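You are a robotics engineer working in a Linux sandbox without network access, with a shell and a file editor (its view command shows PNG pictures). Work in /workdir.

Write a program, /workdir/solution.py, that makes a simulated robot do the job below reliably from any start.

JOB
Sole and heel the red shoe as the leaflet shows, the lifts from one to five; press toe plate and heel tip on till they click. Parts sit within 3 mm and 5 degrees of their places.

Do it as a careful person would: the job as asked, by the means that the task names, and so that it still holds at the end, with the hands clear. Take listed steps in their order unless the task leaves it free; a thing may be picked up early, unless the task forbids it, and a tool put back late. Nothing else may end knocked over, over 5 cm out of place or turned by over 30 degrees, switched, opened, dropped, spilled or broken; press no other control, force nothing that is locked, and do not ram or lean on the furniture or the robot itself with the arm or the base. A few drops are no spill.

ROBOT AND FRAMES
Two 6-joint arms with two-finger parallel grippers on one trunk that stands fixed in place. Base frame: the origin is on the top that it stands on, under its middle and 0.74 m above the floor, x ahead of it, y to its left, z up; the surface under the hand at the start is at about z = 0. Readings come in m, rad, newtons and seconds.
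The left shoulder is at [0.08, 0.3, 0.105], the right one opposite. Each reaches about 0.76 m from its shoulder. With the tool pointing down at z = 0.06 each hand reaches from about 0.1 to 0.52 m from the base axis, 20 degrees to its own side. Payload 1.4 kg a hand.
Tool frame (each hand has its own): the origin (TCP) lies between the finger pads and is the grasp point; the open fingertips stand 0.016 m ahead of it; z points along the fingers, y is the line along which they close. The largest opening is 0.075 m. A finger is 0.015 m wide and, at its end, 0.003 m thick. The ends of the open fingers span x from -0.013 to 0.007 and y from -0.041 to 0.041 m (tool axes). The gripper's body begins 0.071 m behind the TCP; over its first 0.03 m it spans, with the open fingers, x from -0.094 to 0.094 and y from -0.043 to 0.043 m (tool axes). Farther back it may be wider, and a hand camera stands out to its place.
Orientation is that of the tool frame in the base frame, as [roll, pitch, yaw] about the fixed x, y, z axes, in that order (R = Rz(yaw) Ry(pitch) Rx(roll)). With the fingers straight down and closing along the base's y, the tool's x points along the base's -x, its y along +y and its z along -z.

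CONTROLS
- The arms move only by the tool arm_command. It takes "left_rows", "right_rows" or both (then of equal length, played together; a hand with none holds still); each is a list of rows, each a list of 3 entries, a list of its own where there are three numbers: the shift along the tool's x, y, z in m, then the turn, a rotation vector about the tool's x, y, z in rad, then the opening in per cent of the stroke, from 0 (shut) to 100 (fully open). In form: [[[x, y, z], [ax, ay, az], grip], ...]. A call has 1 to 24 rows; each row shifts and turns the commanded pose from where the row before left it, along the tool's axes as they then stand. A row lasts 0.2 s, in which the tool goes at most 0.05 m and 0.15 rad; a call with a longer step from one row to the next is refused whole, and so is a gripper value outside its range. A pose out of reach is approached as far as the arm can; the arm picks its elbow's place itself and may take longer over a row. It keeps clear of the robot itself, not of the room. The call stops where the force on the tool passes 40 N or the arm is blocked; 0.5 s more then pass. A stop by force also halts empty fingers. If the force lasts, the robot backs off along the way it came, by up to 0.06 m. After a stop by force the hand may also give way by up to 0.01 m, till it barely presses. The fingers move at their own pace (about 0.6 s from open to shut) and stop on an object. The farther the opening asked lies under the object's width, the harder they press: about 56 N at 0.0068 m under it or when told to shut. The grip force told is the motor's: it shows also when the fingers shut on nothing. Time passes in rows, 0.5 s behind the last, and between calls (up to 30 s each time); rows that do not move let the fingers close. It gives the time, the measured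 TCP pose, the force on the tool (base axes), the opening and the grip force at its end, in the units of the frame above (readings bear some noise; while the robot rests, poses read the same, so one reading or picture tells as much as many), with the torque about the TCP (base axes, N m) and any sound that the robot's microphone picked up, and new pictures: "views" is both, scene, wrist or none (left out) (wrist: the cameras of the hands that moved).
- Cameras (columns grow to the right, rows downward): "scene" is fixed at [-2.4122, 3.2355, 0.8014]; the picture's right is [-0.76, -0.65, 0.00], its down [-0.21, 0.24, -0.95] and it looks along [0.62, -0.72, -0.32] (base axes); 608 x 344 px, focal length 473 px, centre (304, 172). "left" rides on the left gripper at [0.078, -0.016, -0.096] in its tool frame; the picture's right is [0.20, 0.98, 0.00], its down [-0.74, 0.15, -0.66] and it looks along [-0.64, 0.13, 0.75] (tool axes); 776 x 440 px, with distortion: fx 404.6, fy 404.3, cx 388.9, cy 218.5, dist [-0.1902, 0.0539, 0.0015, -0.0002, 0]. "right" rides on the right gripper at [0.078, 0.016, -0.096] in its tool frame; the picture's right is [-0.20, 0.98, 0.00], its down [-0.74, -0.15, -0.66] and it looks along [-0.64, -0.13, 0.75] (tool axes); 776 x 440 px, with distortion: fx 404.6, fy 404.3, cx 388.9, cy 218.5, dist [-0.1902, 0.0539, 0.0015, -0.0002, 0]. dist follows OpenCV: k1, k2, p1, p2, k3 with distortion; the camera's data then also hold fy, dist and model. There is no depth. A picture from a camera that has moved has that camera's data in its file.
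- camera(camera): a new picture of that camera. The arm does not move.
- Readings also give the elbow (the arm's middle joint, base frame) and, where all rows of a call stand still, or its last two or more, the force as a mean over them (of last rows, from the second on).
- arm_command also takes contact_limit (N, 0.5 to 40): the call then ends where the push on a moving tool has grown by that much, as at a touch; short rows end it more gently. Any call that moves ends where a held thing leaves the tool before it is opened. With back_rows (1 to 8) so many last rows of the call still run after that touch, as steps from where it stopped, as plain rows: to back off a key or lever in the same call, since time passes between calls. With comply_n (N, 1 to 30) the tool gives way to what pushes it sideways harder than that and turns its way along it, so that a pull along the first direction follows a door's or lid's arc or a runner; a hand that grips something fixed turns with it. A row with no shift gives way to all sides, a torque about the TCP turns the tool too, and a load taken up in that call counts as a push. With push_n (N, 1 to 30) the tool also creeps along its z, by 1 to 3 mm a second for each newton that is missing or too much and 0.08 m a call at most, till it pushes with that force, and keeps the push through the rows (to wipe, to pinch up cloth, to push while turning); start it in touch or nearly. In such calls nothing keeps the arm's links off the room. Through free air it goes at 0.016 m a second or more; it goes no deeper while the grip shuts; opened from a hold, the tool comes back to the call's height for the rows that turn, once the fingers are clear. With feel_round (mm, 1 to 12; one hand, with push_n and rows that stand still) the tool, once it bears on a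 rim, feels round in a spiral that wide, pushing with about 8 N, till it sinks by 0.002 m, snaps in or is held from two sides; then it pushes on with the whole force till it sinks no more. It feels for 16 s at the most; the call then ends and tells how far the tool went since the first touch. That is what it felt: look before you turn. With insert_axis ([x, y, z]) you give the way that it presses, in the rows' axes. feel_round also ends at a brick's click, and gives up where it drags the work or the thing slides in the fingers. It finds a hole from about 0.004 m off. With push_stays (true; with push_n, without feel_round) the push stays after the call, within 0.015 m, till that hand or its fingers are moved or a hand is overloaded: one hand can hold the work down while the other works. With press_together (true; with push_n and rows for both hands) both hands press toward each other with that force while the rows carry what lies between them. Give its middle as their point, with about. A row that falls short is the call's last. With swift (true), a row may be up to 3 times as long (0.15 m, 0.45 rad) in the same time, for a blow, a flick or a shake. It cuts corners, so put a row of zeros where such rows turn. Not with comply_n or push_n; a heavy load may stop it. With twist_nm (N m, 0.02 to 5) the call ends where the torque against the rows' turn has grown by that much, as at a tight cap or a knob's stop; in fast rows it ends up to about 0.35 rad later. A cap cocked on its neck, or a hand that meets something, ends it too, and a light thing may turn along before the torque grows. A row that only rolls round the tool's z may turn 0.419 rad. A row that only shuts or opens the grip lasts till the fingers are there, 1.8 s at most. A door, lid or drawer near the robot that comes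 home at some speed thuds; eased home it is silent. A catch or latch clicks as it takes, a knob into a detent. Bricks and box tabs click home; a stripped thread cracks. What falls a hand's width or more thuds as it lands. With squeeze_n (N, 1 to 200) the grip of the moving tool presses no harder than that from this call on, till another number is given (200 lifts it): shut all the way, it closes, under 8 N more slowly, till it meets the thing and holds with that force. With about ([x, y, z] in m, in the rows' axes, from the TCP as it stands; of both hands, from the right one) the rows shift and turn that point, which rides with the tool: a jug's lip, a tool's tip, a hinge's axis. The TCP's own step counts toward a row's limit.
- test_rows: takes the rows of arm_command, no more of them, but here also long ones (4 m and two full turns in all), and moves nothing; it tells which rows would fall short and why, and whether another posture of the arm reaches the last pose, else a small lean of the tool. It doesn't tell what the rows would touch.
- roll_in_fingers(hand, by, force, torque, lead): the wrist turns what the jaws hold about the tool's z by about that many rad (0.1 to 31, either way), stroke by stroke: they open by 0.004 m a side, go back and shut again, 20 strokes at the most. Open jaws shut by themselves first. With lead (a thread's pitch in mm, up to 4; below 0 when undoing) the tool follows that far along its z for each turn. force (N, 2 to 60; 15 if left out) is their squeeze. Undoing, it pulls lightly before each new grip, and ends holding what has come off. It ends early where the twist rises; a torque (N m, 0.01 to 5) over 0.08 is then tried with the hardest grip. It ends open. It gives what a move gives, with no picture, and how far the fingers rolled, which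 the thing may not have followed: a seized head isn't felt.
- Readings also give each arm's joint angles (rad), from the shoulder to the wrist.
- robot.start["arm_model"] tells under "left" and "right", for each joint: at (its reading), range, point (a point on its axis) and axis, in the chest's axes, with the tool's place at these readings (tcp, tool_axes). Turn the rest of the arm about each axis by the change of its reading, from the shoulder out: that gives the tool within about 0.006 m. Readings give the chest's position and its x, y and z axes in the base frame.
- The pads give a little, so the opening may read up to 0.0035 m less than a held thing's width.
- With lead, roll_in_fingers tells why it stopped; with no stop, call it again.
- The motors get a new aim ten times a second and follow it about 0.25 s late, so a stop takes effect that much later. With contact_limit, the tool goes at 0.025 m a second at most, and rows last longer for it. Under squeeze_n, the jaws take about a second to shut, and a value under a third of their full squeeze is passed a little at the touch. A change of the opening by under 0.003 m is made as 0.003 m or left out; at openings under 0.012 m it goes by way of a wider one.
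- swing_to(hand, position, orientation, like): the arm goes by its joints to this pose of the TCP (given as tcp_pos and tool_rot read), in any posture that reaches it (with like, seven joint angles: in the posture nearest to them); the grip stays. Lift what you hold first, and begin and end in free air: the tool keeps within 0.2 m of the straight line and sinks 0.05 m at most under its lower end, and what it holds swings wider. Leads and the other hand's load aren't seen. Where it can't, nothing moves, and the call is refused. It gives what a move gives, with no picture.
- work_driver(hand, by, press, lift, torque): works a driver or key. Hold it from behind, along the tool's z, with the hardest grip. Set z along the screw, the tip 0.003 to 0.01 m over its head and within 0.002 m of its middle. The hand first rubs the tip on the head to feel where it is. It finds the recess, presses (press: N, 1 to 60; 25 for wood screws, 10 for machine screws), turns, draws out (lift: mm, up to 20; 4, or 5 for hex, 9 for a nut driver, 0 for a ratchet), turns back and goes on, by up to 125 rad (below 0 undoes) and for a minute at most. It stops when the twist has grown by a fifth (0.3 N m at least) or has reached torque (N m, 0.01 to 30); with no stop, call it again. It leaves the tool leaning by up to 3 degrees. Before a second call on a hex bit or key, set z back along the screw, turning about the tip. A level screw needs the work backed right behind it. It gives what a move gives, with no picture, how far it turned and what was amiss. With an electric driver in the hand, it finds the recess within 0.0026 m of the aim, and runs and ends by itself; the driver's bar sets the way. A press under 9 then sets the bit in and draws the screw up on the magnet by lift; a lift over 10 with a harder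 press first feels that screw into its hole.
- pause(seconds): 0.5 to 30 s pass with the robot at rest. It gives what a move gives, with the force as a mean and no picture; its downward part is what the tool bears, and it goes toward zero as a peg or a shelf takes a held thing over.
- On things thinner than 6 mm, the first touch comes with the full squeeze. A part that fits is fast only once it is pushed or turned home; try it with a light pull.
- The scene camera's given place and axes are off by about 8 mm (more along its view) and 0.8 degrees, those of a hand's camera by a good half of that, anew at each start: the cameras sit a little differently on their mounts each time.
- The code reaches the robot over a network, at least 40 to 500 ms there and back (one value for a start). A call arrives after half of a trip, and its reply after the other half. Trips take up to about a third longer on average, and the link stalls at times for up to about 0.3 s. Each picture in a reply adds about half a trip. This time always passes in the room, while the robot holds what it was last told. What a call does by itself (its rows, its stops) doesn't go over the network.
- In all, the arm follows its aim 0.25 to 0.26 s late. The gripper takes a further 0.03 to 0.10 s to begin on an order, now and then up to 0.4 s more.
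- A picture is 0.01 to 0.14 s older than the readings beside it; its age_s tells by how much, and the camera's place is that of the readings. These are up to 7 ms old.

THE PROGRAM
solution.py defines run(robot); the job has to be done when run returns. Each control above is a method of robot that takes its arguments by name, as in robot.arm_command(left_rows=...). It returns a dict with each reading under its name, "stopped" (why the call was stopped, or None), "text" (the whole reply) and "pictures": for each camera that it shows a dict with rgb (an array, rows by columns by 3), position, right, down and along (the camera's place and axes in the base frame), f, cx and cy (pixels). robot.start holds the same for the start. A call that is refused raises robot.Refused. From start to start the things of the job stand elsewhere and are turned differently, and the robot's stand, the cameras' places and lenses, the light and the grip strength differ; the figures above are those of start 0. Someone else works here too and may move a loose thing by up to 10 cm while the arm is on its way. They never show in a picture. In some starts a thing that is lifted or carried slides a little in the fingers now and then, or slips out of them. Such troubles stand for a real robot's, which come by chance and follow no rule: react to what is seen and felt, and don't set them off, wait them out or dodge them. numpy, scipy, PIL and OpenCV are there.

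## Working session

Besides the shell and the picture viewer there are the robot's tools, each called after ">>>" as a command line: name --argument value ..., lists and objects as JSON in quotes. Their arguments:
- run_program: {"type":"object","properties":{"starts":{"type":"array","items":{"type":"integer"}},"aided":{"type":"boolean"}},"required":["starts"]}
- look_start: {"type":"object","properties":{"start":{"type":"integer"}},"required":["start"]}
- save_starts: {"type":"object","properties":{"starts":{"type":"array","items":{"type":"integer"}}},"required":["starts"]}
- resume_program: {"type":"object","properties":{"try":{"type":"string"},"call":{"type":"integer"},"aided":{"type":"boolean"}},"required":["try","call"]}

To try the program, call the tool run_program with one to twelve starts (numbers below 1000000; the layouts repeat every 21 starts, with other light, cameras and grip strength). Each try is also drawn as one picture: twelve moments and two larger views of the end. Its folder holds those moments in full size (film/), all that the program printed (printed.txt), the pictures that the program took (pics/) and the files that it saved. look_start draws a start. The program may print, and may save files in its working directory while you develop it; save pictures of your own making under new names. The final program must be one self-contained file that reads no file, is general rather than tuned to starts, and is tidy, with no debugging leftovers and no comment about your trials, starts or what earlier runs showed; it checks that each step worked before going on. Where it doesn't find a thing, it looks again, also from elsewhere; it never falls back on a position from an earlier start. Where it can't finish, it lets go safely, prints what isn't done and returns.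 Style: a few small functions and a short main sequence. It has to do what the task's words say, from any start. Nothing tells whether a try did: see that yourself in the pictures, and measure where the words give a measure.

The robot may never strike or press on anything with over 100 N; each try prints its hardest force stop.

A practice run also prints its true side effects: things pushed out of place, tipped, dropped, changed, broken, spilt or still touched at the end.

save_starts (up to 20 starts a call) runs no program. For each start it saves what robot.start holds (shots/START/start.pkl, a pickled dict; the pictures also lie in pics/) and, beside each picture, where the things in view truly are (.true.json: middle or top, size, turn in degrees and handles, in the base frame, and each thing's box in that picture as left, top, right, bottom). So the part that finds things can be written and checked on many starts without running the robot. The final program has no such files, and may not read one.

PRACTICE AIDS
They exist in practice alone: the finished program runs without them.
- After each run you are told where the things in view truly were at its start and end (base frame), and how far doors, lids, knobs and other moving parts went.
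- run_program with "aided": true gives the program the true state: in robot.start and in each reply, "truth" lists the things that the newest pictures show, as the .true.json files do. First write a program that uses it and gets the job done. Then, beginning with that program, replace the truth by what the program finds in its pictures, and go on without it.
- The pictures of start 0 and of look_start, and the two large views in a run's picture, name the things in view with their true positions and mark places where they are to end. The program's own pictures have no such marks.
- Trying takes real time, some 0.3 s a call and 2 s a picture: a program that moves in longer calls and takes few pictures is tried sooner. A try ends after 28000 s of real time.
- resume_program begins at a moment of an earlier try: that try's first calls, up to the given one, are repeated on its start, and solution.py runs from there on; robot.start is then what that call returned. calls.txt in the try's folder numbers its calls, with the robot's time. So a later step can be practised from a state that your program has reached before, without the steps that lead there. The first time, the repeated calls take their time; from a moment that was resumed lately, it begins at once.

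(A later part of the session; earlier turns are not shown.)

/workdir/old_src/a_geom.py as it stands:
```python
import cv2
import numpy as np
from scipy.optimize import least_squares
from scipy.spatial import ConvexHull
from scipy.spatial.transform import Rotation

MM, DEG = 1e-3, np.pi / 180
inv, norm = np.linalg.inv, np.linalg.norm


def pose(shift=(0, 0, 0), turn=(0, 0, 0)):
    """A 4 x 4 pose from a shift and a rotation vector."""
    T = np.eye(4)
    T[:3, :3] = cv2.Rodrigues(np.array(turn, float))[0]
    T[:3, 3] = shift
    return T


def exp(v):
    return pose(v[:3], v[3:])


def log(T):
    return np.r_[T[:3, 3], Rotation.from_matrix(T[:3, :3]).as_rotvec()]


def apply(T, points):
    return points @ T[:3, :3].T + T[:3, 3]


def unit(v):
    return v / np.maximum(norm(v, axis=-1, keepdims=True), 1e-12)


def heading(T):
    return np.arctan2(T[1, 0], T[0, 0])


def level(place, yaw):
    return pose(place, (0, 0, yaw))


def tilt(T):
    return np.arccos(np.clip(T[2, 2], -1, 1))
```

```bash
cd /workdir && ls && ls src runs && cat src/a_geom.py src/b_shape.py
```

```text
base.py
crop.py
ex1.py
ex2.py
feas.py
fing.py
fitkin.py
gauge.py
geo.py
kfit.py
kin.py
lib.py
mba.py
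mba0.py
models.py
mont.py
old_src
ortho.py
pics
runs
sfm.py
shots
show.py
solution.py
src
start0
tmp
runs:
002_start1
003_start0
004_start0
005_start12
005_start3
005_start8
006_start12
007_start3
007_start8

src:
a_geom.py
b_shape.py
c_vision.py
d_arm.py
"""Sole and heel the red shoe.

The hand cameras fit edge models of the shoe, the parts and the fingers. All sightings together calibrate the
arms as the work goes on. The left hand sets every part; the right hand brings it those that it cannot reach.
"""
from collections import namedtuple
from itertools import product

import cv2
import numpy as np
from scipy.spatial import ConvexHull
from scipy.spatial.transform import Rotation

MM, DEG = 1e-3, np.pi / 180
inv, norm = np.linalg.inv, np.linalg.norm


class Failed(Exception):
    """A step that could not be done."""


# ---------------------------------------------------------------- poses

def pose(shift=(0, 0, 0), turn=(0, 0, 0)):
    """A 4 x 4 pose from a shift and a rotation vector."""
    T = np.eye(4)
    T[:3, :3] = cv2.Rodrigues(np.array(turn, float))[0]
    T[:3, 3] = shift
    return T


def exp(v):
    return pose(v[:3], v[3:])


def log(T):
    R = T[:3, :3]
    sine = np.array([R[2, 1] - R[1, 2], R[0, 2] - R[2, 0], R[1, 0] - R[0, 1]]) / 2
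    angle = np.arctan2(norm(sine), (R.trace() - 1) / 2)
    return np.r_[T[:3, 3], angle * unit(sine) if angle < 3 else Rotation.from_matrix(R).as_rotvec()]


def adjoint(T):
    """Carries a small motion from the frame T into the frame that T is given in."""
    (x, y, z), A = T[:3, 3], np.zeros((6, 6))
    A[:3, :3] = A[3:, 3:] = T[:3, :3]
    A[:3, 3:] = np.array([[0, -z, y], [z, 0, -x], [-y, x, 0]]) @ T[:3, :3]
    return A


def apply(T, points):
    return points @ T[:3, :3].T + T[:3, 3]


def unit(v):
    return v / np.maximum(norm(v, axis=-1, keepdims=True), 1e-12)


def level(place, yaw):
    return pose(place, (0, 0, yaw))


def up(height):
    return pose((0, 0, height))


def heading(T):
    return np.arctan2(T[1, 0], T[0, 0])


def tilt(T):
    return np.arccos(np.clip(T[2, 2], -1, 1))


def pointing(yaw, lean):
    """The tool pointing down, its camera facing along yaw and its fingers leaning forward by lean."""
    return level((0, 0, 0), yaw) @ pose(turn=(0, np.pi - lean, 0))


def spread(shift, turn):
    """Six sizes of a motion, from mm and degrees."""
    return np.r_[np.broadcast_to(shift, 3) * MM, np.broadcast_to(turn, 3) * DEG]
# ---------------------------------------------------------------- shapes

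class Shape:
    """Edge points and convex solids of a thing. It is drawn in mm and kept in m."""

    def __init__(self):
        self.points, self.tangents, self.walls = np.zeros((3, 0, 3))
        self.radii, self.owners, self.solids = np.zeros(0), np.zeros(0, int), []

    def line(self, corners, wall=0, radius=0., gap=2., owner=0):
        """Edges through the corners. With a wall they show only from that side (1: right, -1: left)."""
        corners = np.array(corners, float) * MM
        for a, b in zip(corners, corners[1:]):
            n = max(1, round(norm(b - a) / MM / gap))
            self.points = np.r_[self.points, a + (np.arange(n)[:, None] + 0.5) / n * (b - a)]
            self.tangents = np.r_[self.tangents, [unit(b - a)] * n]
            self.walls = np.r_[self.walls, [wall * unit(np.cross(b - a, [0, 0, 1]))] * n]
            self.radii = np.r_[self.radii, [radius * MM] * n]
            self.owners = np.r_[self.owners, [owner] * n]
        return self

    def ring(self, x, y, z, radius, owner=0):
        angles = np.linspace(0, 2 * np.pi, 13)
        return self.line([(x + radius * np.cos(a), y + radius * np.sin(a), z) for a in angles], gap=9, owner=owner)

    def solid(self, corners):
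        corners = np.array(corners, float) * MM
        self.solids.append((0, np.unique(ConvexHull(corners).equations.round(5), axis=0), corners))
        return self

    def add(self, other, T):
        """Take in another shape that stands at T."""
        first = 1 + self.owners.max(initial=-1)
        self.points = np.r_[self.points, apply(T, other.points)]
        self.tangents = np.r_[self.tangents, other.tangents @ T[:3, :3].T]
        self.walls = np.r_[self.walls, other.walls @ T[:3, :3].T]
        self.radii, self.owners = np.r_[self.radii, other.radii], np.r_[self.owners, other.owners + first]
        self.solids += [(owner + first, planes @ inv(T), apply(T, corners)) for owner, planes, corners in other.solids]
        return self

    def distance(self, points):
        """About how far the nearest of the points is from the solids."""
        return min((points @ planes[:, :3].T + planes[:, 3]).max(1).min() for _, planes, _ in self.solids)


# The shoe's frame: the origin is the foot of the rear heel pin, x points to the toe, z up.
BENDS, SHOE_HEIGHT, BLOCK_HEIGHT, BOARD_HEIGHT = (41.9, 114), 118.7 * MM, 20 * MM, 7 * MM
HEEL_PINS, TOE_PINS = [(0, 0), (24, 0)], [(188.7, 4.3), (188.7, -16.7)]
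WELT = [(-22.2, -0.2), (-21.9, -5.1), (-20.9, -10.5), (-15.5, -16.3), (-6.6, -20.2), (1.8, -22.5), (11.7, -24.7),
        (24, -25.7), (38, -26.1), (62, -25.7), (74.3, -28.2), (102.2, -35.5), (120.3, -39.6), (135.6, -41.8),
        (148, -40.9), (161.8, -39.3), (175.5, -36.8), (187.4, -32.3), (197.2, -27.1), (203.5, -21.4), (206, -13),
        (206.4, -6.1), (205.7, 2.6), (202.6, 9.1), (195.3, 15.9), (184.7, 22.1), (172.7, 27.6), (160.5, 31.1),
        (148.4, 33.8), (135.9, 36.3), (120.1, 35.9), (103.9, 34.1), (89.8, 32.2), (62.3, 27.7), (38, 26.5),
        (23.9, 25.1), (11.7, 23.4), (2.1, 20.8), (-6.1, 18), (-14.2, 14.2), (-19.8, 9.6), (-21.6, 5.5)]
POCKET = [(128.8, -28), (130.5, -29.9), (146, -29.4), (160, -27.8), (171.5, -25.6), (179.6, -22.8), (181.1, -20.9),
          (181.1, 10.5), (179.9, 12.9), (171.5, 17.1), (160.4, 20.6), (146.3, 23.9), (135, 26), (130.6, 25.7),
          (128.8, 23.9)]
TOE = [(180.7, -32.6), (189, -29), (196, -25.3), (202, -19.9), (204.1, -13.1), (204.4, -6.2), (203.7, 1.9),
       (201.1, 7.8), (193.8, 14.4), (180.6, 21.9)]
HEEL = [(0.003, 0.07), (0.018, 0.282), (0.06, 0.43), (0.14, 0.577), (0.26, 0.716), (0.4, 0.841), (0.56, 0.94),
        (0.75, 0.979), (1, 1)]


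def rise(x):
    """The height of the welt along the shoe."""
    return np.interp(x, BENDS, (0, 34.1))


def draped(outline, height):
    """A closed outline laid over the welt at a height, with corners at its bends."""
    outline, corners = np.array(outline, float), []
    for a, b in zip(outline, np.roll(outline, -1, 0)):
        cuts = sorted((x - a[0]) / (b[0] - a[0]) for x in BENDS if (a[0] - x) * (b[0] - x) < 0)
        corners += [a + t * (b - a) for t in [0, *cuts]]
    corners = np.array(corners + corners[:1])
    return np.c_[corners, rise(corners[:, 0]) + height]


def sections(corners):
    """The corners of the heel, the waist and the forepart."""
    limits = (-np.inf, *BENDS, np.inf)
    parts = [corners[(corners[:, 0] > a - 1e-6) & (corners[:, 0] < b + 1e-6)] for a, b in zip(limits, limits[1:])]
    return [part for part in parts if len(part) > 2]


def strip(x0, x1, half, r):
    """The outline of a strip with rounded corners."""
    centres = [(x1 - r, half - r), (x0 + r, half - r), (x0 + r, r - half), (x1 - r, r - half)]
    return [(x + r * np.cos(a), y + r * np.sin(a)) for k, (x, y) in enumerate(centres)
            for a in (np.arange(4) * 30 + k * 90) * DEG]


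def inset(outline, by):
    outline = np.array(outline)
    inward = unit(np.roll(outline, -1, 0) - outline) @ [[0, 1], [-1, 0]]
    both = inward + np.roll(inward, 1, 0)
    return outline + by * both / (both * inward).sum(1, keepdims=True)


def heel_outline(back, half):
    side = np.array(HEEL) * (38 - back, half) + (back, 0)
    return np.r_[side * (1, -1), side[::-1]]


def shoe_shape():
    shape, welt = Shape(), draped(WELT, 0)
    shape.line(welt).line(welt - (0, 0, 2.8), wall=1)
    for hollow in strip(15.1, 123.8, 8.85, 4.8), POCKET:
        shape.line(draped(hollow, 0)).line(draped(hollow, -3.7), wall=-1)
    for (x, y), side in product(HEEL_PINS, (1, -1)):
        shape.line([(x, y, 4), (x, y, 36)], radius=1.97 * side, owner=1)
    for x, y in product((4, 110.1), (-32.4, 29.8)):
        shape.ring(x, y, -106.6, 4.95, owner=2)
    for top in sections(welt - (0, 0, 1)):
        shape.solid(np.r_[top, np.c_[top[:, :2], np.interp(top[:, 0], (80, 150, 208), (-62, -15, 12))]])
    return shape.solid([(30 + 20 * np.cos(a), 20 * np.sin(a), z) for a, z in product(range(6), (-60, -103))])


def finger_shape(width):
    """The outlines of the fingers and the solids of the gripper, in the tool's frame."""
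    shape, half = Shape(), width / MM / 2
    for side in 1, -1:
        def place(corners):
            return [(x, side * (y + half), z) for x, y, z in corners]
        shape.line(place([(7.2, 20.6, -42.4), (7.1, 7.62, -11), (7, 2.82, 16.05), (7, 0, 16.05), (-3.8, 0, 16),
                          (-16.9, 0.07, 1.8), (-50.8, 2.45, -35.2)]), gap=1.5)
        shape.solid(place([(x, y, 16) for x, y in product((7, -3.8), (0, 2.8))]
                          + [(7, 1, -11), (7, 7.6, -11), (-28.6, 1, -11), (-28.6, 5, -11)]))
        shape.solid(place([(7, 1, -11), (7, 7.6, -11), (-28.6, 1, -11), (-28.6, 5, -11), (7, 24, -50), (7, 26, -62),
                           (7, 3, -62), (-75, 3, -62), (-75, 8, -62)]))
        shape.solid(place(product((-5, 9), (-half - 25, 27), (-80, -64))))
    return shape.solid(list(product((-94, 7), (-45, 45), (-100, -71))))


class Part:
    """A part of the kit. Its frame lies on its underside, midway between the places where it is gripped.

    grip: that point in the shoe's frame. floor: the height of the underside over the welt once it is seated.
    across: whether it is gripped across the shoe. entry: how far over its seat it meets its pins or its rim.
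    colour: the logarithms of red over green, blue over green, and green.
    """

    def __init__(self, name, outline, thick, holes, grip, width, floor, entry, colour, across=False, clicks=False):
        self.name, self.colour, self.across, self.clicks = name, np.array(colour), across, clicks
        self.thick, self.width, self.entry = thick * MM, width * MM, entry * MM
        self.seat = pose(np.r_[grip, rise(grip[0]) + floor] * MM)
        shape, top = Shape(), draped(outline, floor + thick)
        shape.line(top).line(top - (0, 0, thick), wall=1)
        for x, y in holes:
            shape.ring(x, y, rise(x) + floor + thick, 2.2)
        for corners in sections(top):
            shape.solid(np.r_[corners, corners - (0, 0, thick)])
        self.shape = Shape().add(shape, inv(self.seat))
        self.face = apply(inv(self.seat), draped(inset(outline, 3), floor + thick) * MM)
        self.pins = apply(inv(self.seat), np.array([(x, y, rise(x) + floor) for x, y in holes]).reshape(-1, 3) * MM)
        self.foot = -self.shape.points[:, 2].min()


def lift(number, back, half, colour):
    floor = 6 * number - 1
    return Part(f"lift {number}", heel_outline(back, half), 5.8, HEEL_PINS, ((38 + back) / 2, 0), 38 - back,
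                floor, 39 - floor, colour)


SHANK = Part("shank", strip(16.1, 123.1, 8.03, 3.9), 3.3, HEEL_PINS[1:], (46, 0), 16, -3.7, 42.7, (-0.03, 0.04, 4.95),
             across=True)
CORK = Part("cork filler", inset(POCKET, 1.05), 3.7, [], (155, -3), 50.2, -3.7, 3.7, (0.39, -0.56, 4.6))
SOLE = Part("sole", WELT, 4.9, HEEL_PINS + TOE_PINS, (50, 0.6), 53, 0, 39, (0.27, -0.4, 5.05), across=True)
TOE_PLATE = Part("toe plate", TOE, 3.9, TOE_PINS, (192.5, -6.2), 23.7, 5, 4, (0.26, -1.4, 4.55), clicks=True)
LIFTS = [lift(1, -22.6, 25.3, (0.63, -0.56, 3.9)), lift(2, -21.5, 24.25, (0.1, -0.19, 5.26)),
         lift(3, -20, 22.95, (1.24, -0.17, 3.75)), lift(4, -19, 21.8, (0.32, -0.49, 4.88)),
         lift(5, -17.7, 20.6, (0.02, -0.02, 4.7))]
HEEL_TIP = Part("heel tip", heel_outline(-16.3, 19.1), 6.3, [], (10.9, 0), 54.3, 35, 4, (0.06, 0.1, 2.95), clicks=True)
PARTS = [SHANK, CORK, SOLE, TOE_PLATE, *LIFTS, HEEL_TIP]
```

```bash
cd /workdir && cat src/c_vision.py src/d_arm.py
```

```text
# ---------------------------------------------------------------- pictures

FOCAL, CENTRE, CANVAS = 404.6, np.array([480., 270.]), (960, 540)
LENS = np.array([[FOCAL, 0, CENTRE[0]], [0, FOCAL, CENTRE[1]], [0, 0, 1]])
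Fit = namedtuple("Fit", "pose support share info")


def project(points):
    return FOCAL * points[..., :2] / np.maximum(points[..., 2:], 0.02) + CENTRE


def pixels(image, uv):
    u, v = np.moveaxis(np.rint(uv).clip(0, np.array(CANVAS) - 1).astype(int), -1, 0)
    return image[v, u]


def hidden(points, eye, planes, margin):
    """Which points the eye cannot see for a convex solid, given by its planes."""
    out = points @ planes[:, :3].T + planes[:, 3] - margin
    rate = (eye - points) @ planes[:, :3].T
    t = -out / np.where(np.abs(rate) < 1e-9, 1e-9, rate)
    enter = np.where(rate <= -1e-9, t, 0).max(1).clip(0)
    return enter < np.where(rate > -1e-9, t, 1).min(1).clip(None, 1)


class View:
    """An undistorted hand camera picture with its colour gradients. Poses are in the camera's frame."""

    def __init__(self, picture):
        lens = np.array([[picture["f"], 0, picture["cx"]], [0, picture["fy"], picture["cy"]], [0, 0, 1]])
        maps = cv2.initUndistortRectifyMap(lens, np.array(picture["dist"], float), None, LENS, CANVAS, cv2.CV_32FC1)
        raw = picture["rgb"].astype(np.float32)
        self.rgb = cv2.remap(raw, *maps, cv2.INTER_CUBIC, borderMode=cv2.BORDER_REPLICATE).clip(0, 255)
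        covered = cv2.remap(np.ones(raw.shape[:2], np.uint8), *maps, cv2.INTER_NEAREST)
        self.inside = cv2.erode(covered, np.ones((9, 9))) > 0
        smooth, light = cv2.GaussianBlur(self.rgb, (0, 0), 0.7), 32 * (cv2.GaussianBlur(self.rgb, (0, 0), 8) + 30)
        self.gx, self.gy = cv2.Scharr(smooth, -1, 1, 0) / light, cv2.Scharr(smooth, -1, 0, 1) / light
        self.blockers, self.maps = [], {}

    def unblocked(self, X, blockers):
        """Which points lie in the picture with nothing in front of them."""
        seen = pixels(self.inside, project(X)) & (X[:, 2] > 0.03)
        for shape, T in [*self.blockers, *blockers]:
            back = inv(T)
            for _, planes, _ in shape.solids:
                seen[seen] = ~hidden(apply(back, X[seen]), back[:3, 3], planes, 0.7 * MM)
        return seen

    def edges(self, shape, T, blockers=()):
        """The shape's edge points in sight, and the normals of the edges in the picture."""
        eye = inv(T)[:3, 3]
        sight = unit(eye - shape.points)
        points = shape.points + shape.radii[:, None] * unit(np.cross(shape.tangents, sight))
        X = apply(T, points)
        seen = self.unblocked(X, blockers) & ((shape.walls * sight).sum(1) >= 0.2 * norm(shape.walls, axis=1))
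        for owner, planes, _ in shape.solids:
            k = seen & (shape.owners != owner)
            seen[k] = ~hidden(points[k], eye, planes, 0.2 * MM)
        along = project(X + 1e-4 * shape.tangents @ T[:3, :3].T) - project(X)
        return points[seen], unit(along[seen] @ [[0, 1], [-1, 0]])

    def measure(self, uv, normals, reach):
        """Offset and firmness of the best edge along each normal, nearer ones being preferred."""
        steps = np.arange(-reach - 1, reach + 1.1, 0.5)
        grid = (uv[:, None] + steps[:, None] * normals[:, None]).astype(np.float32)
        gx, gy = (cv2.remap(g, grid, None, cv2.INTER_CUBIC) for g in (self.gx, self.gy))
        nx, ny = normals.T[:, :, None, None]
        power = norm(gx * nx + gy * ny, axis=2)
        firm = (power - norm(gy * nx - gx * ny, axis=2)).clip(0)
        firm = (firm ** 2 / (firm ** 2 + 0.03 ** 2))[:, 1:-1]
        a, b, c = power[:, :-2], power[:, 1:-1], power[:, 2:]
        firm *= (b >= a) & (b > c) & (b > 0.3 * power.max(1, keepdims=True))
        best = np.arange(len(uv)), (firm * b ** 0.3 * np.exp(-(steps[1:-1] / reach) ** 2)).argmax(1)
        bend = np.minimum(a[best] - 2 * b[best] + c[best], -1e-9)
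        return steps[1:-1][best[1]] + (0.25 * (a[best] - c[best]) / bend).clip(-0.5, 0.5), firm[best]

    def refine(self, shape, T, sigma, blockers=(), prior=None, reaches=(6, 4, 3, 2, 2)):
        """Pull the pose T onto the picture's edges, held softly to the prior pose."""
        prior, hold = T if prior is None else prior, np.diag(1 / sigma ** 2)
        for reach in reaches:
            points, normals = self.edges(shape, T, blockers)
            if len(points) < 15:
                return Fit(T, 0., 0., np.zeros((6, 6)))
            uv = project(apply(T, points))
            offsets, firm = self.measure(uv, normals, reach)
            target = (uv * normals).sum(1) + offsets
            for _ in range(3):
                X = apply(T, points)
                miss = target - (project(X) * normals).sum(1)
                pull = FOCAL / X[:, 2:] * np.c_[normals, -(normals * X[:, :2]).sum(1) / X[:, 2]] @ T[:3, :3]
                J = np.c_[pull, np.cross(points, pull)]
                weight = 0.5 * firm / (1 + (miss / (0.3 * reach)) ** 2)
                info = J.T * weight @ J
                T = T @ exp(np.linalg.solve(info + hold, J.T @ (weight * miss) - hold @ log(inv(prior) @ T)))
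        support = firm * np.exp(-(miss / 1.2) ** 2)
        return Fit(T, support.mean(), len(points) / (~shape.walls.any(1)).sum(), info)

    def response(self, blur):
        """For eight directions, how near each pixel is to an edge across that direction."""
        if not self.maps:
            self.maps[0] = []
            xx, xy, yy = ((a * b) @ np.ones(3, np.float32) for a, b in
                          [(self.gx, self.gx), (self.gx, self.gy), (self.gy, self.gy)])
            for angle in np.arange(8) * np.pi / 8:
                c, s = float(np.cos(angle)), float(np.sin(angle))
                across = (c * c * xx + 2 * c * s * xy + s * s * yy).clip(0)
                firm = (np.sqrt(across) - 1.5 * np.sqrt((xx + yy - across).clip(0))).clip(0)
                self.maps[0].append(cv2.blur(firm ** 2 / (firm ** 2 + 0.03 ** 2), (3, 3)) * self.inside)
        if blur not in self.maps:
            self.maps[blur] = np.stack([cv2.GaussianBlur(cv2.dilate(firm, np.ones((blur, blur))), (0, 0), blur / 2)
                                        for firm in self.maps[0]], -1)
        return self.maps[blur]

    def free(self, blockers):
        """Mask of the picture outside the blockers."""
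        mask = self.inside.astype(np.uint8)
        for shape, T in [*self.blockers, *blockers]:
            for _, _, corners in shape.solids:
                outline = cv2.convexHull(project(apply(T, corners)).clip(-3000, 3000).astype(np.int32))
                cv2.fillConvexPoly(mask, outline, 0)
        return cv2.erode(mask, np.ones((7, 7))) > 0

    def scores(self, shape, T, moves, blur, free, count=60):
        """How well the shape's outline lies on edges, for many moves away from the pose T."""
        if len(moves) > 4000:
            return np.concatenate([self.scores(shape, T, some, blur, free, count) for some in np.array_split(moves, 4)])
        always = np.flatnonzero(~shape.walls.any(1) & (shape.radii == 0))
        k = always[np.linspace(0, len(always) - 1, count).astype(int)]
        R = (T[:3, :3] @ Rotation.from_rotvec(moves[:, 3:]).as_matrix()).astype(np.float32).reshape(-1, 3)
        X, D = ((R @ v[k].T.astype(np.float32)).reshape(-1, 3, count) for v in (shape.points, shape.tangents))
        X += apply(T, moves[:, :3]).astype(np.float32)[:, :, None]
        x, y = (X[:, i] / np.maximum(X[:, 2], 0.02) for i in (0, 1))
        way = np.rint(np.arctan2(D[:, 0] - x * D[:, 2], y * D[:, 2] - D[:, 1]) * (8 / np.pi)).astype(np.int32) & 7
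        u, v = ((FOCAL * w + size / 2 + 0.5).clip(0, size - 1).astype(np.int32) for w, size in zip((x, y), CANVAS))
        at = v * CANVAS[0] + u
        seen = free.ravel()[at]
        return (self.response(blur).ravel()[at * 8 + way] * seen).sum(1) / (0.6 * seen.sum(1) + 0.4 * count)

    def search(self, shape, T, moves, sigma, blockers=(), keep=3):
        """The best distinct fits of the shape, starting from many moves away from the pose T."""
        rng, free, scatter = np.random.default_rng(0), self.free(blockers), moves.std(0)
        centre, wide = moves.mean(0), scatter > sigma
        moves = moves[np.argsort(-self.scores(shape, T, moves, 9, free, 36))[:20 * keep]]
        size = np.ptp(shape.points, axis=0).max()
        for blur in (9, 5, 5, 3, 3):
            far = norm(apply(T, moves[:, :3]), axis=1)[:, None, None]
            step = 0.6 * blur * far / FOCAL * np.r_[1, 1, 1, [2 / size] * 3]
            near = moves[:, None] + rng.normal(size=(len(moves), 30, 6)) * np.minimum(step, 0.6 * scatter)
            near[:, 0] = moves
            score = self.scores(shape, T, near.reshape(-1, 6), blur, free).reshape(len(moves), -1)
            moves, score = near[np.arange(len(moves)), score.argmax(1)], score.max(1)
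        fits, tried = [], []
        for k in np.argsort(-score):
            if len(tried) < keep and all(np.abs((moves[k] - move) / step[k]).max() > 3 for move in tried):
                tried.append(moves[k])
                prior = T @ exp(np.where(wide, moves[k], centre))
                fits.append(self.refine(shape, T @ exp(moves[k]), sigma, blockers, prior))
        return sorted(fits, key=lambda fit: -fit.support * min(fit.share, 0.6))

    def likeness(self, part, T, blockers=()):
        """How well the colour of the face at T suits the part, from 0 to 1."""
        X = apply(T, np.r_[part.face, 0.9 * part.face + 0.1 * np.roll(part.face, len(part.face) // 2, 0)])
        X = X[self.unblocked(X, blockers)]
        if len(X) < 4:
            return 0.
        red, green, blue = np.log(np.median(pixels(self.rgb, project(X)), axis=0) + 10)
        slack = (0.12, 0.2, 0.4) + 0.25 * np.r_[np.abs(part.colour[:2]) + (part.colour[2] < 3.3), 0]
        return 1 / (1 + ((((red - green, blue - green, green) - part.colour) / slack) ** 2).sum() ** 2 / 60)
# ---------------------------------------------------------------- arms

class Arm:
    """One arm. Poses of its tool are true ones: the readings put right by the calibration."""

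    MASSES = np.array([0, 0, 1.15, 0.73, 0.22, 0.4, 0.7])
    SOFTNESS = np.array([0, 0.04, 0.03, 0.7, 0.8, 0.29]) * DEG
    PLAY = np.array([0.08, 0.03, 0.01, 0.01, 0.045, 0.055]) * DEG

    def __init__(self, robot, hand):
        self.robot, self.hand, start = robot, hand, robot.start
        model = start["arm_model"][hand]
        self.moving = np.ptp(model["range"], axis=1) > 0.1
        self.at, self.limits, points, axes = (np.array(model[key])[self.moving] for key in ("at", "range", "point", "axis"))
        self.points, self.axes = points + start["chest position"], unit(axes)
        turn = Rotation.from_matrix(np.transpose(model["tool_axes"])).as_rotvec()
        self.home = pose(np.add(model["tcp"], start["chest position"]), turn)
        self.base, self.offsets, self.flange, self.local = np.eye(4), np.zeros(6), np.eye(4), np.eye(4)
        self.q, self.slack, self.opening = None, np.zeros(6), 100
        self.held, self.grasp, self.heard = None, None, ""
        self.read(start)
        picture = start["pictures"][hand]
        turn = Rotation.from_matrix(np.transpose([picture[key] for key in ("right", "down", "along")])).as_rotvec()
        self.mount = inv(self.reading) @ pose(picture["position"], turn)

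    def chain(self, q):
        """The tool's pose, the joints' twists and the torques of the arm's weight."""
        T, axes, points = np.eye(4), [], []
        for axis, point, angle in zip(self.axes, self.points, q - self.at):
            axes.append(T[:3, :3] @ axis)
            points.append(apply(T, point))
            joint = pose(turn=axis * angle)
            joint[:3, 3] = point - joint[:3, :3] @ point
            T = T @ joint
        T, axes, points = T @ self.home, np.array(axes), np.array(points)
        levers = np.r_[points, [apply(T, np.array([0.01, 0, -0.1]))]] - points[:, None]
        moments = (np.triu(np.tile(self.MASSES, (6, 1)))[:, :, None] * levers).sum(1)
        torques = 9.81 * (axes[:, 1] * moments[:, 0] - axes[:, 0] * moments[:, 1])
        return T, np.c_[np.cross(points, axes), axes].T, torques

    def joints(self, T, q):
        """The joint angles near q that give a pose; None where there are none."""
        for _ in range(50):
            now, twists, _ = self.chain(q)
            miss = log(inv(now) @ T)
            if np.abs(miss).max() < 1e-5:
                return q
            J = adjoint(inv(now)) @ twists
            step = np.linalg.solve(J.T @ J + 1e-6 * np.eye(6), J.T @ miss)
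            q = q + step * min(1, 0.4 / np.abs(step).max())
        return None

    def read(self, reply):
        told = {key[len(self.hand) + 1:]: value for key, value in reply.items() if key.startswith(self.hand)}
        self.reading = pose(told["tcp_pos"], Rotation.from_euler("xyz", told["tool_rot"]).as_rotvec())
        angles = np.array(told["joint angles"])[self.moving]
        q = self.joints(self.reading, angles)
        q = angles if q is None else q
        self.slack = (self.slack - (q - (q if self.q is None else self.q))).clip(-self.PLAY, self.PLAY)
        self.q, self.bent = q, q + self.slack + self.SOFTNESS * self.chain(q)[2]
        self.force, self.width = np.array(told["ft_force"]), told["grip_width"]

    def tool(self):
        return self.base @ self.chain(self.bent + self.offsets)[0] @ self.flange @ self.local

    def camera(self):
        return self.tool() @ self.mount

    def solve(self, T, q=None):
        """The joint readings at which the tool truly stands at T; None where there are none."""
        q = self.joints(inv(self.base) @ T @ inv(self.flange @ self.local), self.at if q is None else q)
        return None if q is None else q - self.offsets - self.SOFTNESS * self.chain(q)[2]

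    def margin(self, T):
        """How far the joints stay from their limits with the tool at T."""
        q = self.solve(T)
        return -1 if q is None else min((q - self.limits[:, 0]).min(), (self.limits[:, 1] - q).min())

    def send(self, rows, **options):
        """Play the rows; tell whether they ran to their end."""
        for first in range(0, len(rows), 24):
            reply = self.robot.arm_command(**{self.hand + "_rows": rows[first:first + 24]}, views="none", **options)
            self.read(reply)
            self.heard += reply["text"]
            if reply["stopped"] or any("out of reach" in key for key in reply):
                return False
        return True

    def follow(self, way, **options):
        steps = [log(inv(a) @ b) for a, b in zip(way, way[1:])]
        return self.send([[step[:3].tolist(), step[3:].tolist(), self.opening] for step in steps], **options)

    def swing(self, *stations, pace=0.035):
        """Go by the joints through the stations."""
        way = [self.chain(self.q)[0]]
        for a, b in zip((self.q, *stations), stations):
            b = b.clip(self.limits[:, 0] + 0.02, self.limits[:, 1] - 0.02)
            fine = [self.chain(q)[0] for q in np.linspace(a, b, 9)]
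            steps = np.array([log(inv(A) @ B) for A, B in zip(fine, fine[1:])])
            count = int(8 * max(norm(steps[:, :3], axis=1).max() / pace, norm(steps[:, 3:], axis=1).max() / 0.13)) + 1
            way += [self.chain(q)[0] for q in np.linspace(a, b, count + 1)[1:]]
        return self.follow(way)

    def go(self, T, pace=0.012, **options):
        """Go straight to a pose, or as near to it as the joints allow."""
        q = self.solve(T, self.q)
        if q is None:
            raise Failed(f"the {self.hand} hand cannot reach a place")
        q = (q - self.slack).clip(self.limits[:, 0] + 0.012, self.limits[:, 1] - 0.012)
        start = self.chain(self.q)[0]
        step = log(inv(start) @ self.chain(q)[0])
        count = int(max(norm(step[:3]) / pace, norm(step[3:]) / 0.08)) + 1
        return self.follow([start @ exp(step * t) for t in np.linspace(0, 1, count + 1)], **options)

    def shift(self, height, **options):
        """Go straight up or down."""
        return self.go(up(height) @ self.tool() @ self.unslack(), **options)

    def unslack(self):
        return np.eye(4)

    def tucked(self, q):
        """The posture drawn in and raised, in which the arm swings over everything."""
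        return np.r_[q[0], -0.13, 1.49, 1.36, np.pi / 2, q[5]]

    def travel(self, T):
        """Go to a pose through free air."""
        q = self.solve(T)
        if q is None:
            raise Failed(f"the {self.hand} hand cannot reach a place")
        near = norm(log(inv(self.tool()) @ T) / spread(70, 40)) < 1
        for _ in range(3):
            if self.swing(q) if near else self.swing(self.tucked(self.q), self.tucked(q), q):
                return
        raise Failed(f"the {self.hand} arm is blocked")

    def park(self):
        self.swing(self.tucked(self.q), self.tucked(self.at))

    def open(self, width, **options):
        """Set the opening of the fingers."""
        self.opening = float(np.clip(100 * width / 0.075, 0, 100))
        self.send([[[0, 0, 0], [0, 0, 0], self.opening]] * 2, **options)

    def picture(self):
        reply = self.robot.camera(camera=self.hand)
        self.read(reply)
        return View(reply["pictures"][self.hand])
```

```bash
cd /workdir && cat base.py ex2.py | head -220; cat old_src/*.py | wc -l; ls old_src tmp | head -80
```

```text
import numpy as np
from scipy.spatial.transform import Rotation as Rot
class Kin:
    def __init__(s, model, chest):
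        keep=[0,1,3,4,5,6]
        s.at=np.array(model['at'])[keep]; s.range=np.array(model['range'])[keep]
        s.point=np.array(model['point'])[keep]+chest
        s.axis=np.array(model['axis'])[keep]; s.axis/=np.linalg.norm(s.axis,axis=1)[:,None]
        s.tcp=np.array(model['tcp'])+chest
        s.R=Rot.from_matrix(np.array(model['tool_axes']).T).as_matrix()
    def fk(s,q,jac=False):
        R=np.eye(3);t=np.zeros(3);A=[];P=[]
        for a,p,d in zip(s.axis,s.point,q-s.at):
            A.append(R@a);P.append(R@p+t)
            Q=Rot.from_rotvec(a*d).as_matrix()
            t=t+R@(p-Q@p);R=R@Q
        p=R@s.tcp+t
        if jac:
            A=np.array(A);return p,R@s.R,np.hstack([np.cross(A,p-np.array(P)),A]).T
        return p,R@s.R
    def ik(s,p,R,q=None):
        q=s.at.copy() if q is None else q.copy()
        for _ in range(60):
            a,B,J=s.fk(q,True)
            e=np.r_[p-a,Rot.from_matrix(R@B.T).as_rotvec()]
            if np.abs(e).max()<1e-5: return q
            d=np.linalg.solve(J.T@J+1e-6*np.eye(6),J.T@e)
            q+=d*min(1,0.3/np.abs(d).max())
        return None
    def margin(s,p,R):
        q=s.ik(np.array(p,float),R)
        return -1 if q is None else min((q-s.range[:,0]).min(),(s.range[:,1]-q).min())
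import cv2, pickle, time
np.set_printoptions(precision=4, suppress=True, linewidth=200)
DOWN = np.diag([-1., 1., -1.])
SH = {'left': np.array([.06, .3]), 'right': np.array([.06, -.3])}
def rot(yaw=0., pitch=0., roll=0.):
    return Rot.from_euler('xyz', [roll, pitch, yaw], degrees=True).as_matrix() @ DOWN
def lean(h, p, yaw, out=0.):
    """tool heading yaw (absolute), fingers leaning radially outward by `out` degrees"""
    d = np.array(p[:2]) - SH[h]; d /= np.linalg.norm(d)
    return np.array(p, float), Rot.from_rotvec(np.radians(out) * np.array([d[1], -d[0], 0])).as_matrix() @ rot(yaw)
LOG = []
class Rig:
    def __init__(s, robot):
        s.robot = robot; s.r = robot.start; s.grip = {'left': 100, 'right': 100}
        s.cmd = {h: s.pose(h) for h in s.grip}
        s.kin = {h: Kin(robot.start['arm_model'][h], np.array(robot.start['chest position'])) for h in s.grip}
        s.keep('start', s.r)
    def keep(s, tag, r):
        s.r = r
        LOG.append((tag, {k: v for k, v in r.items()}))
    def pose(s, h):
        return np.array(s.r[h + '_tcp_pos']), Rot.from_euler('xyz', s.r[h + '_tool_rot']).as_matrix()
    def path(s, h, p, R, n, straight):
        p0, R0 = s.cmd[h]
        if straight:
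            w = Rot.from_matrix(R0.T @ R).as_rotvec()
            return [(p0 + (p - p0) * t, R0 @ Rot.from_rotvec(w * t).as_matrix()) for t in np.linspace(0, 1, n + 1)]
        K = s.kin[h]; q0 = K.ik(p0, R0); q1 = K.ik(p, R)
        return [(p0, R0)] + [K.fk(q0 + (q1 - q0) * t) for t in np.linspace(0, 1, n + 1)[1:-1]] + [(p, R)]
    def rows(s, h, way):
        return [[(A.T @ (b - a)).tolist(), Rot.from_matrix(A.T @ B).as_rotvec().tolist(), s.grip[h]] for (a, A), (b, B) in zip(way, way[1:])]
    def move(s, tag='', views='none', step=0.03, still=0, kw={}, straight=False, **goals):
        n = 1
        for h, (p, R) in list(goals.items()):
            m = s.kin[h].margin(p, R)
            if m < 0.01:
                print(tag, h, 'UNREACHABLE', m); del goals[h]; continue
            p0, R0 = s.cmd[h]
            n = max(n, int(np.ceil(np.linalg.norm(np.array(p) - p0) / step)), int(np.ceil(Rot.from_matrix(R0.T @ R).magnitude() / 0.11)))
        if not goals: return
        n = min(n, 24 - still)
        args = {h + '_rows': s.rows(h, s.path(h, np.array(p, float), R, n, straight)) + [[[0, 0, 0], [0, 0, 0], s.grip[h]]] * still for h, (p, R) in goals.items()}
        r = s.robot.arm_command(views=views, **args, **kw)
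        s.keep(tag, r)
        for h, (p, R) in goals.items():
            s.cmd[h] = (np.array(p, float), R)
            q, Q = s.pose(h)
            print(tag, h, 'err mm', ((q - p) * 1000).round(1), 'deg', np.degrees(Rot.from_matrix(Q @ R.T).as_rotvec()).round(1), 'F', r[h + '_ft_force'], r['stopped'], r['time'], [k for k in r if 'reach' in k])
        return r
def dump():
    pickle.dump(LOG, open('log.pkl', 'wb'))
def run(robot):
    g = Rig(robot); h='left'; K=g.kin[h]; rec=[]
    def rel(d, w=(0,0,0), n=1, still=0, tag='', **kw):
        p0,R0=g.cmd[h]; p=p0+np.array(d)*1e-3; R=Rot.from_rotvec(np.radians(w)).as_matrix()@R0
        r=robot.arm_command(left_rows=g.rows(h,g.path(h,p,R,n,True))+[[[0,0,0],[0,0,0],g.grip[h]]]*still,**kw); g.r=r; g.cmd[h]=(p,R)
        a,A=g.pose(h); e=K.ik(a,A)-K.ik(p,R); rec.append((tag,K.ik(p,R),K.ik(a,A),r['left_ft_force']))
        print(tag,d,'pos',(a*1e3).round(1),'err',((a-p)*1e3).round(1),'dq',(e*1e3).round(1),'F',r['left_ft_force'],r['stopped'],r['time'])
        return r
    g.move('a',left=(np.array([.28,.25,.20]),rot(0,-15)))
    g.move('a',left=(np.array([.30,.2,.20]),rot(0,-15)))
    for ax in np.eye(3):
        for sg in (1,-1,-1,1):
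            for i in range(5): rel((ax*sg*.8).tolist(),tag='s')
        print()
    for i in range(3): rel([0,0,0],tag='z',n=3)
    for i in range(4): rel([0,0,-5],tag='d',n=2); rel([0,0,0],tag='z')
    g.grip[h]=0
    g.move('a',left=(np.array([.20,.12,.18]),rot(0,-15)))
    g.move('a',left=(np.array([.20,.12,.035]),rot(0,-15)))
    for i in range(14): rel([0,0,-2.5],tag='press',still=2)
    for i in range(5): rel([0,0,7],tag='up',still=2)
    for lim in (2,5):
        r=rel([0,0,-35],n=10,tag='lim',contact_limit=lim); print(r['text'])
        rel([0,0,0],n=3,tag='z'); rel([0,0,20],n=3,tag='up'); g.cmd[h]=g.pose(h)
    r=rel([0,0,-17],n=3,tag='near')
    r=rel([0,0,0],n=10,tag='push',push_n=10); print(r['text'])
    rel([0,0,0],n=3,tag='z'); rel([0,0,20],n=3,tag='up')
    pickle.dump(rec,open('rec.pkl','wb'))
230
old_src:
a_geom.py
b_shape.py
c_vision.py

tmp:
V.pkl
a.png
b.png
f.py
f2.py
m.png
m1.png
m2.png
mba.pkl
mba2.pkl
mba3.pkl
s0.txt
s12.txt
s8.txt
starts0.png
starts10.png
starts15.png
starts5.png
t1.py
```

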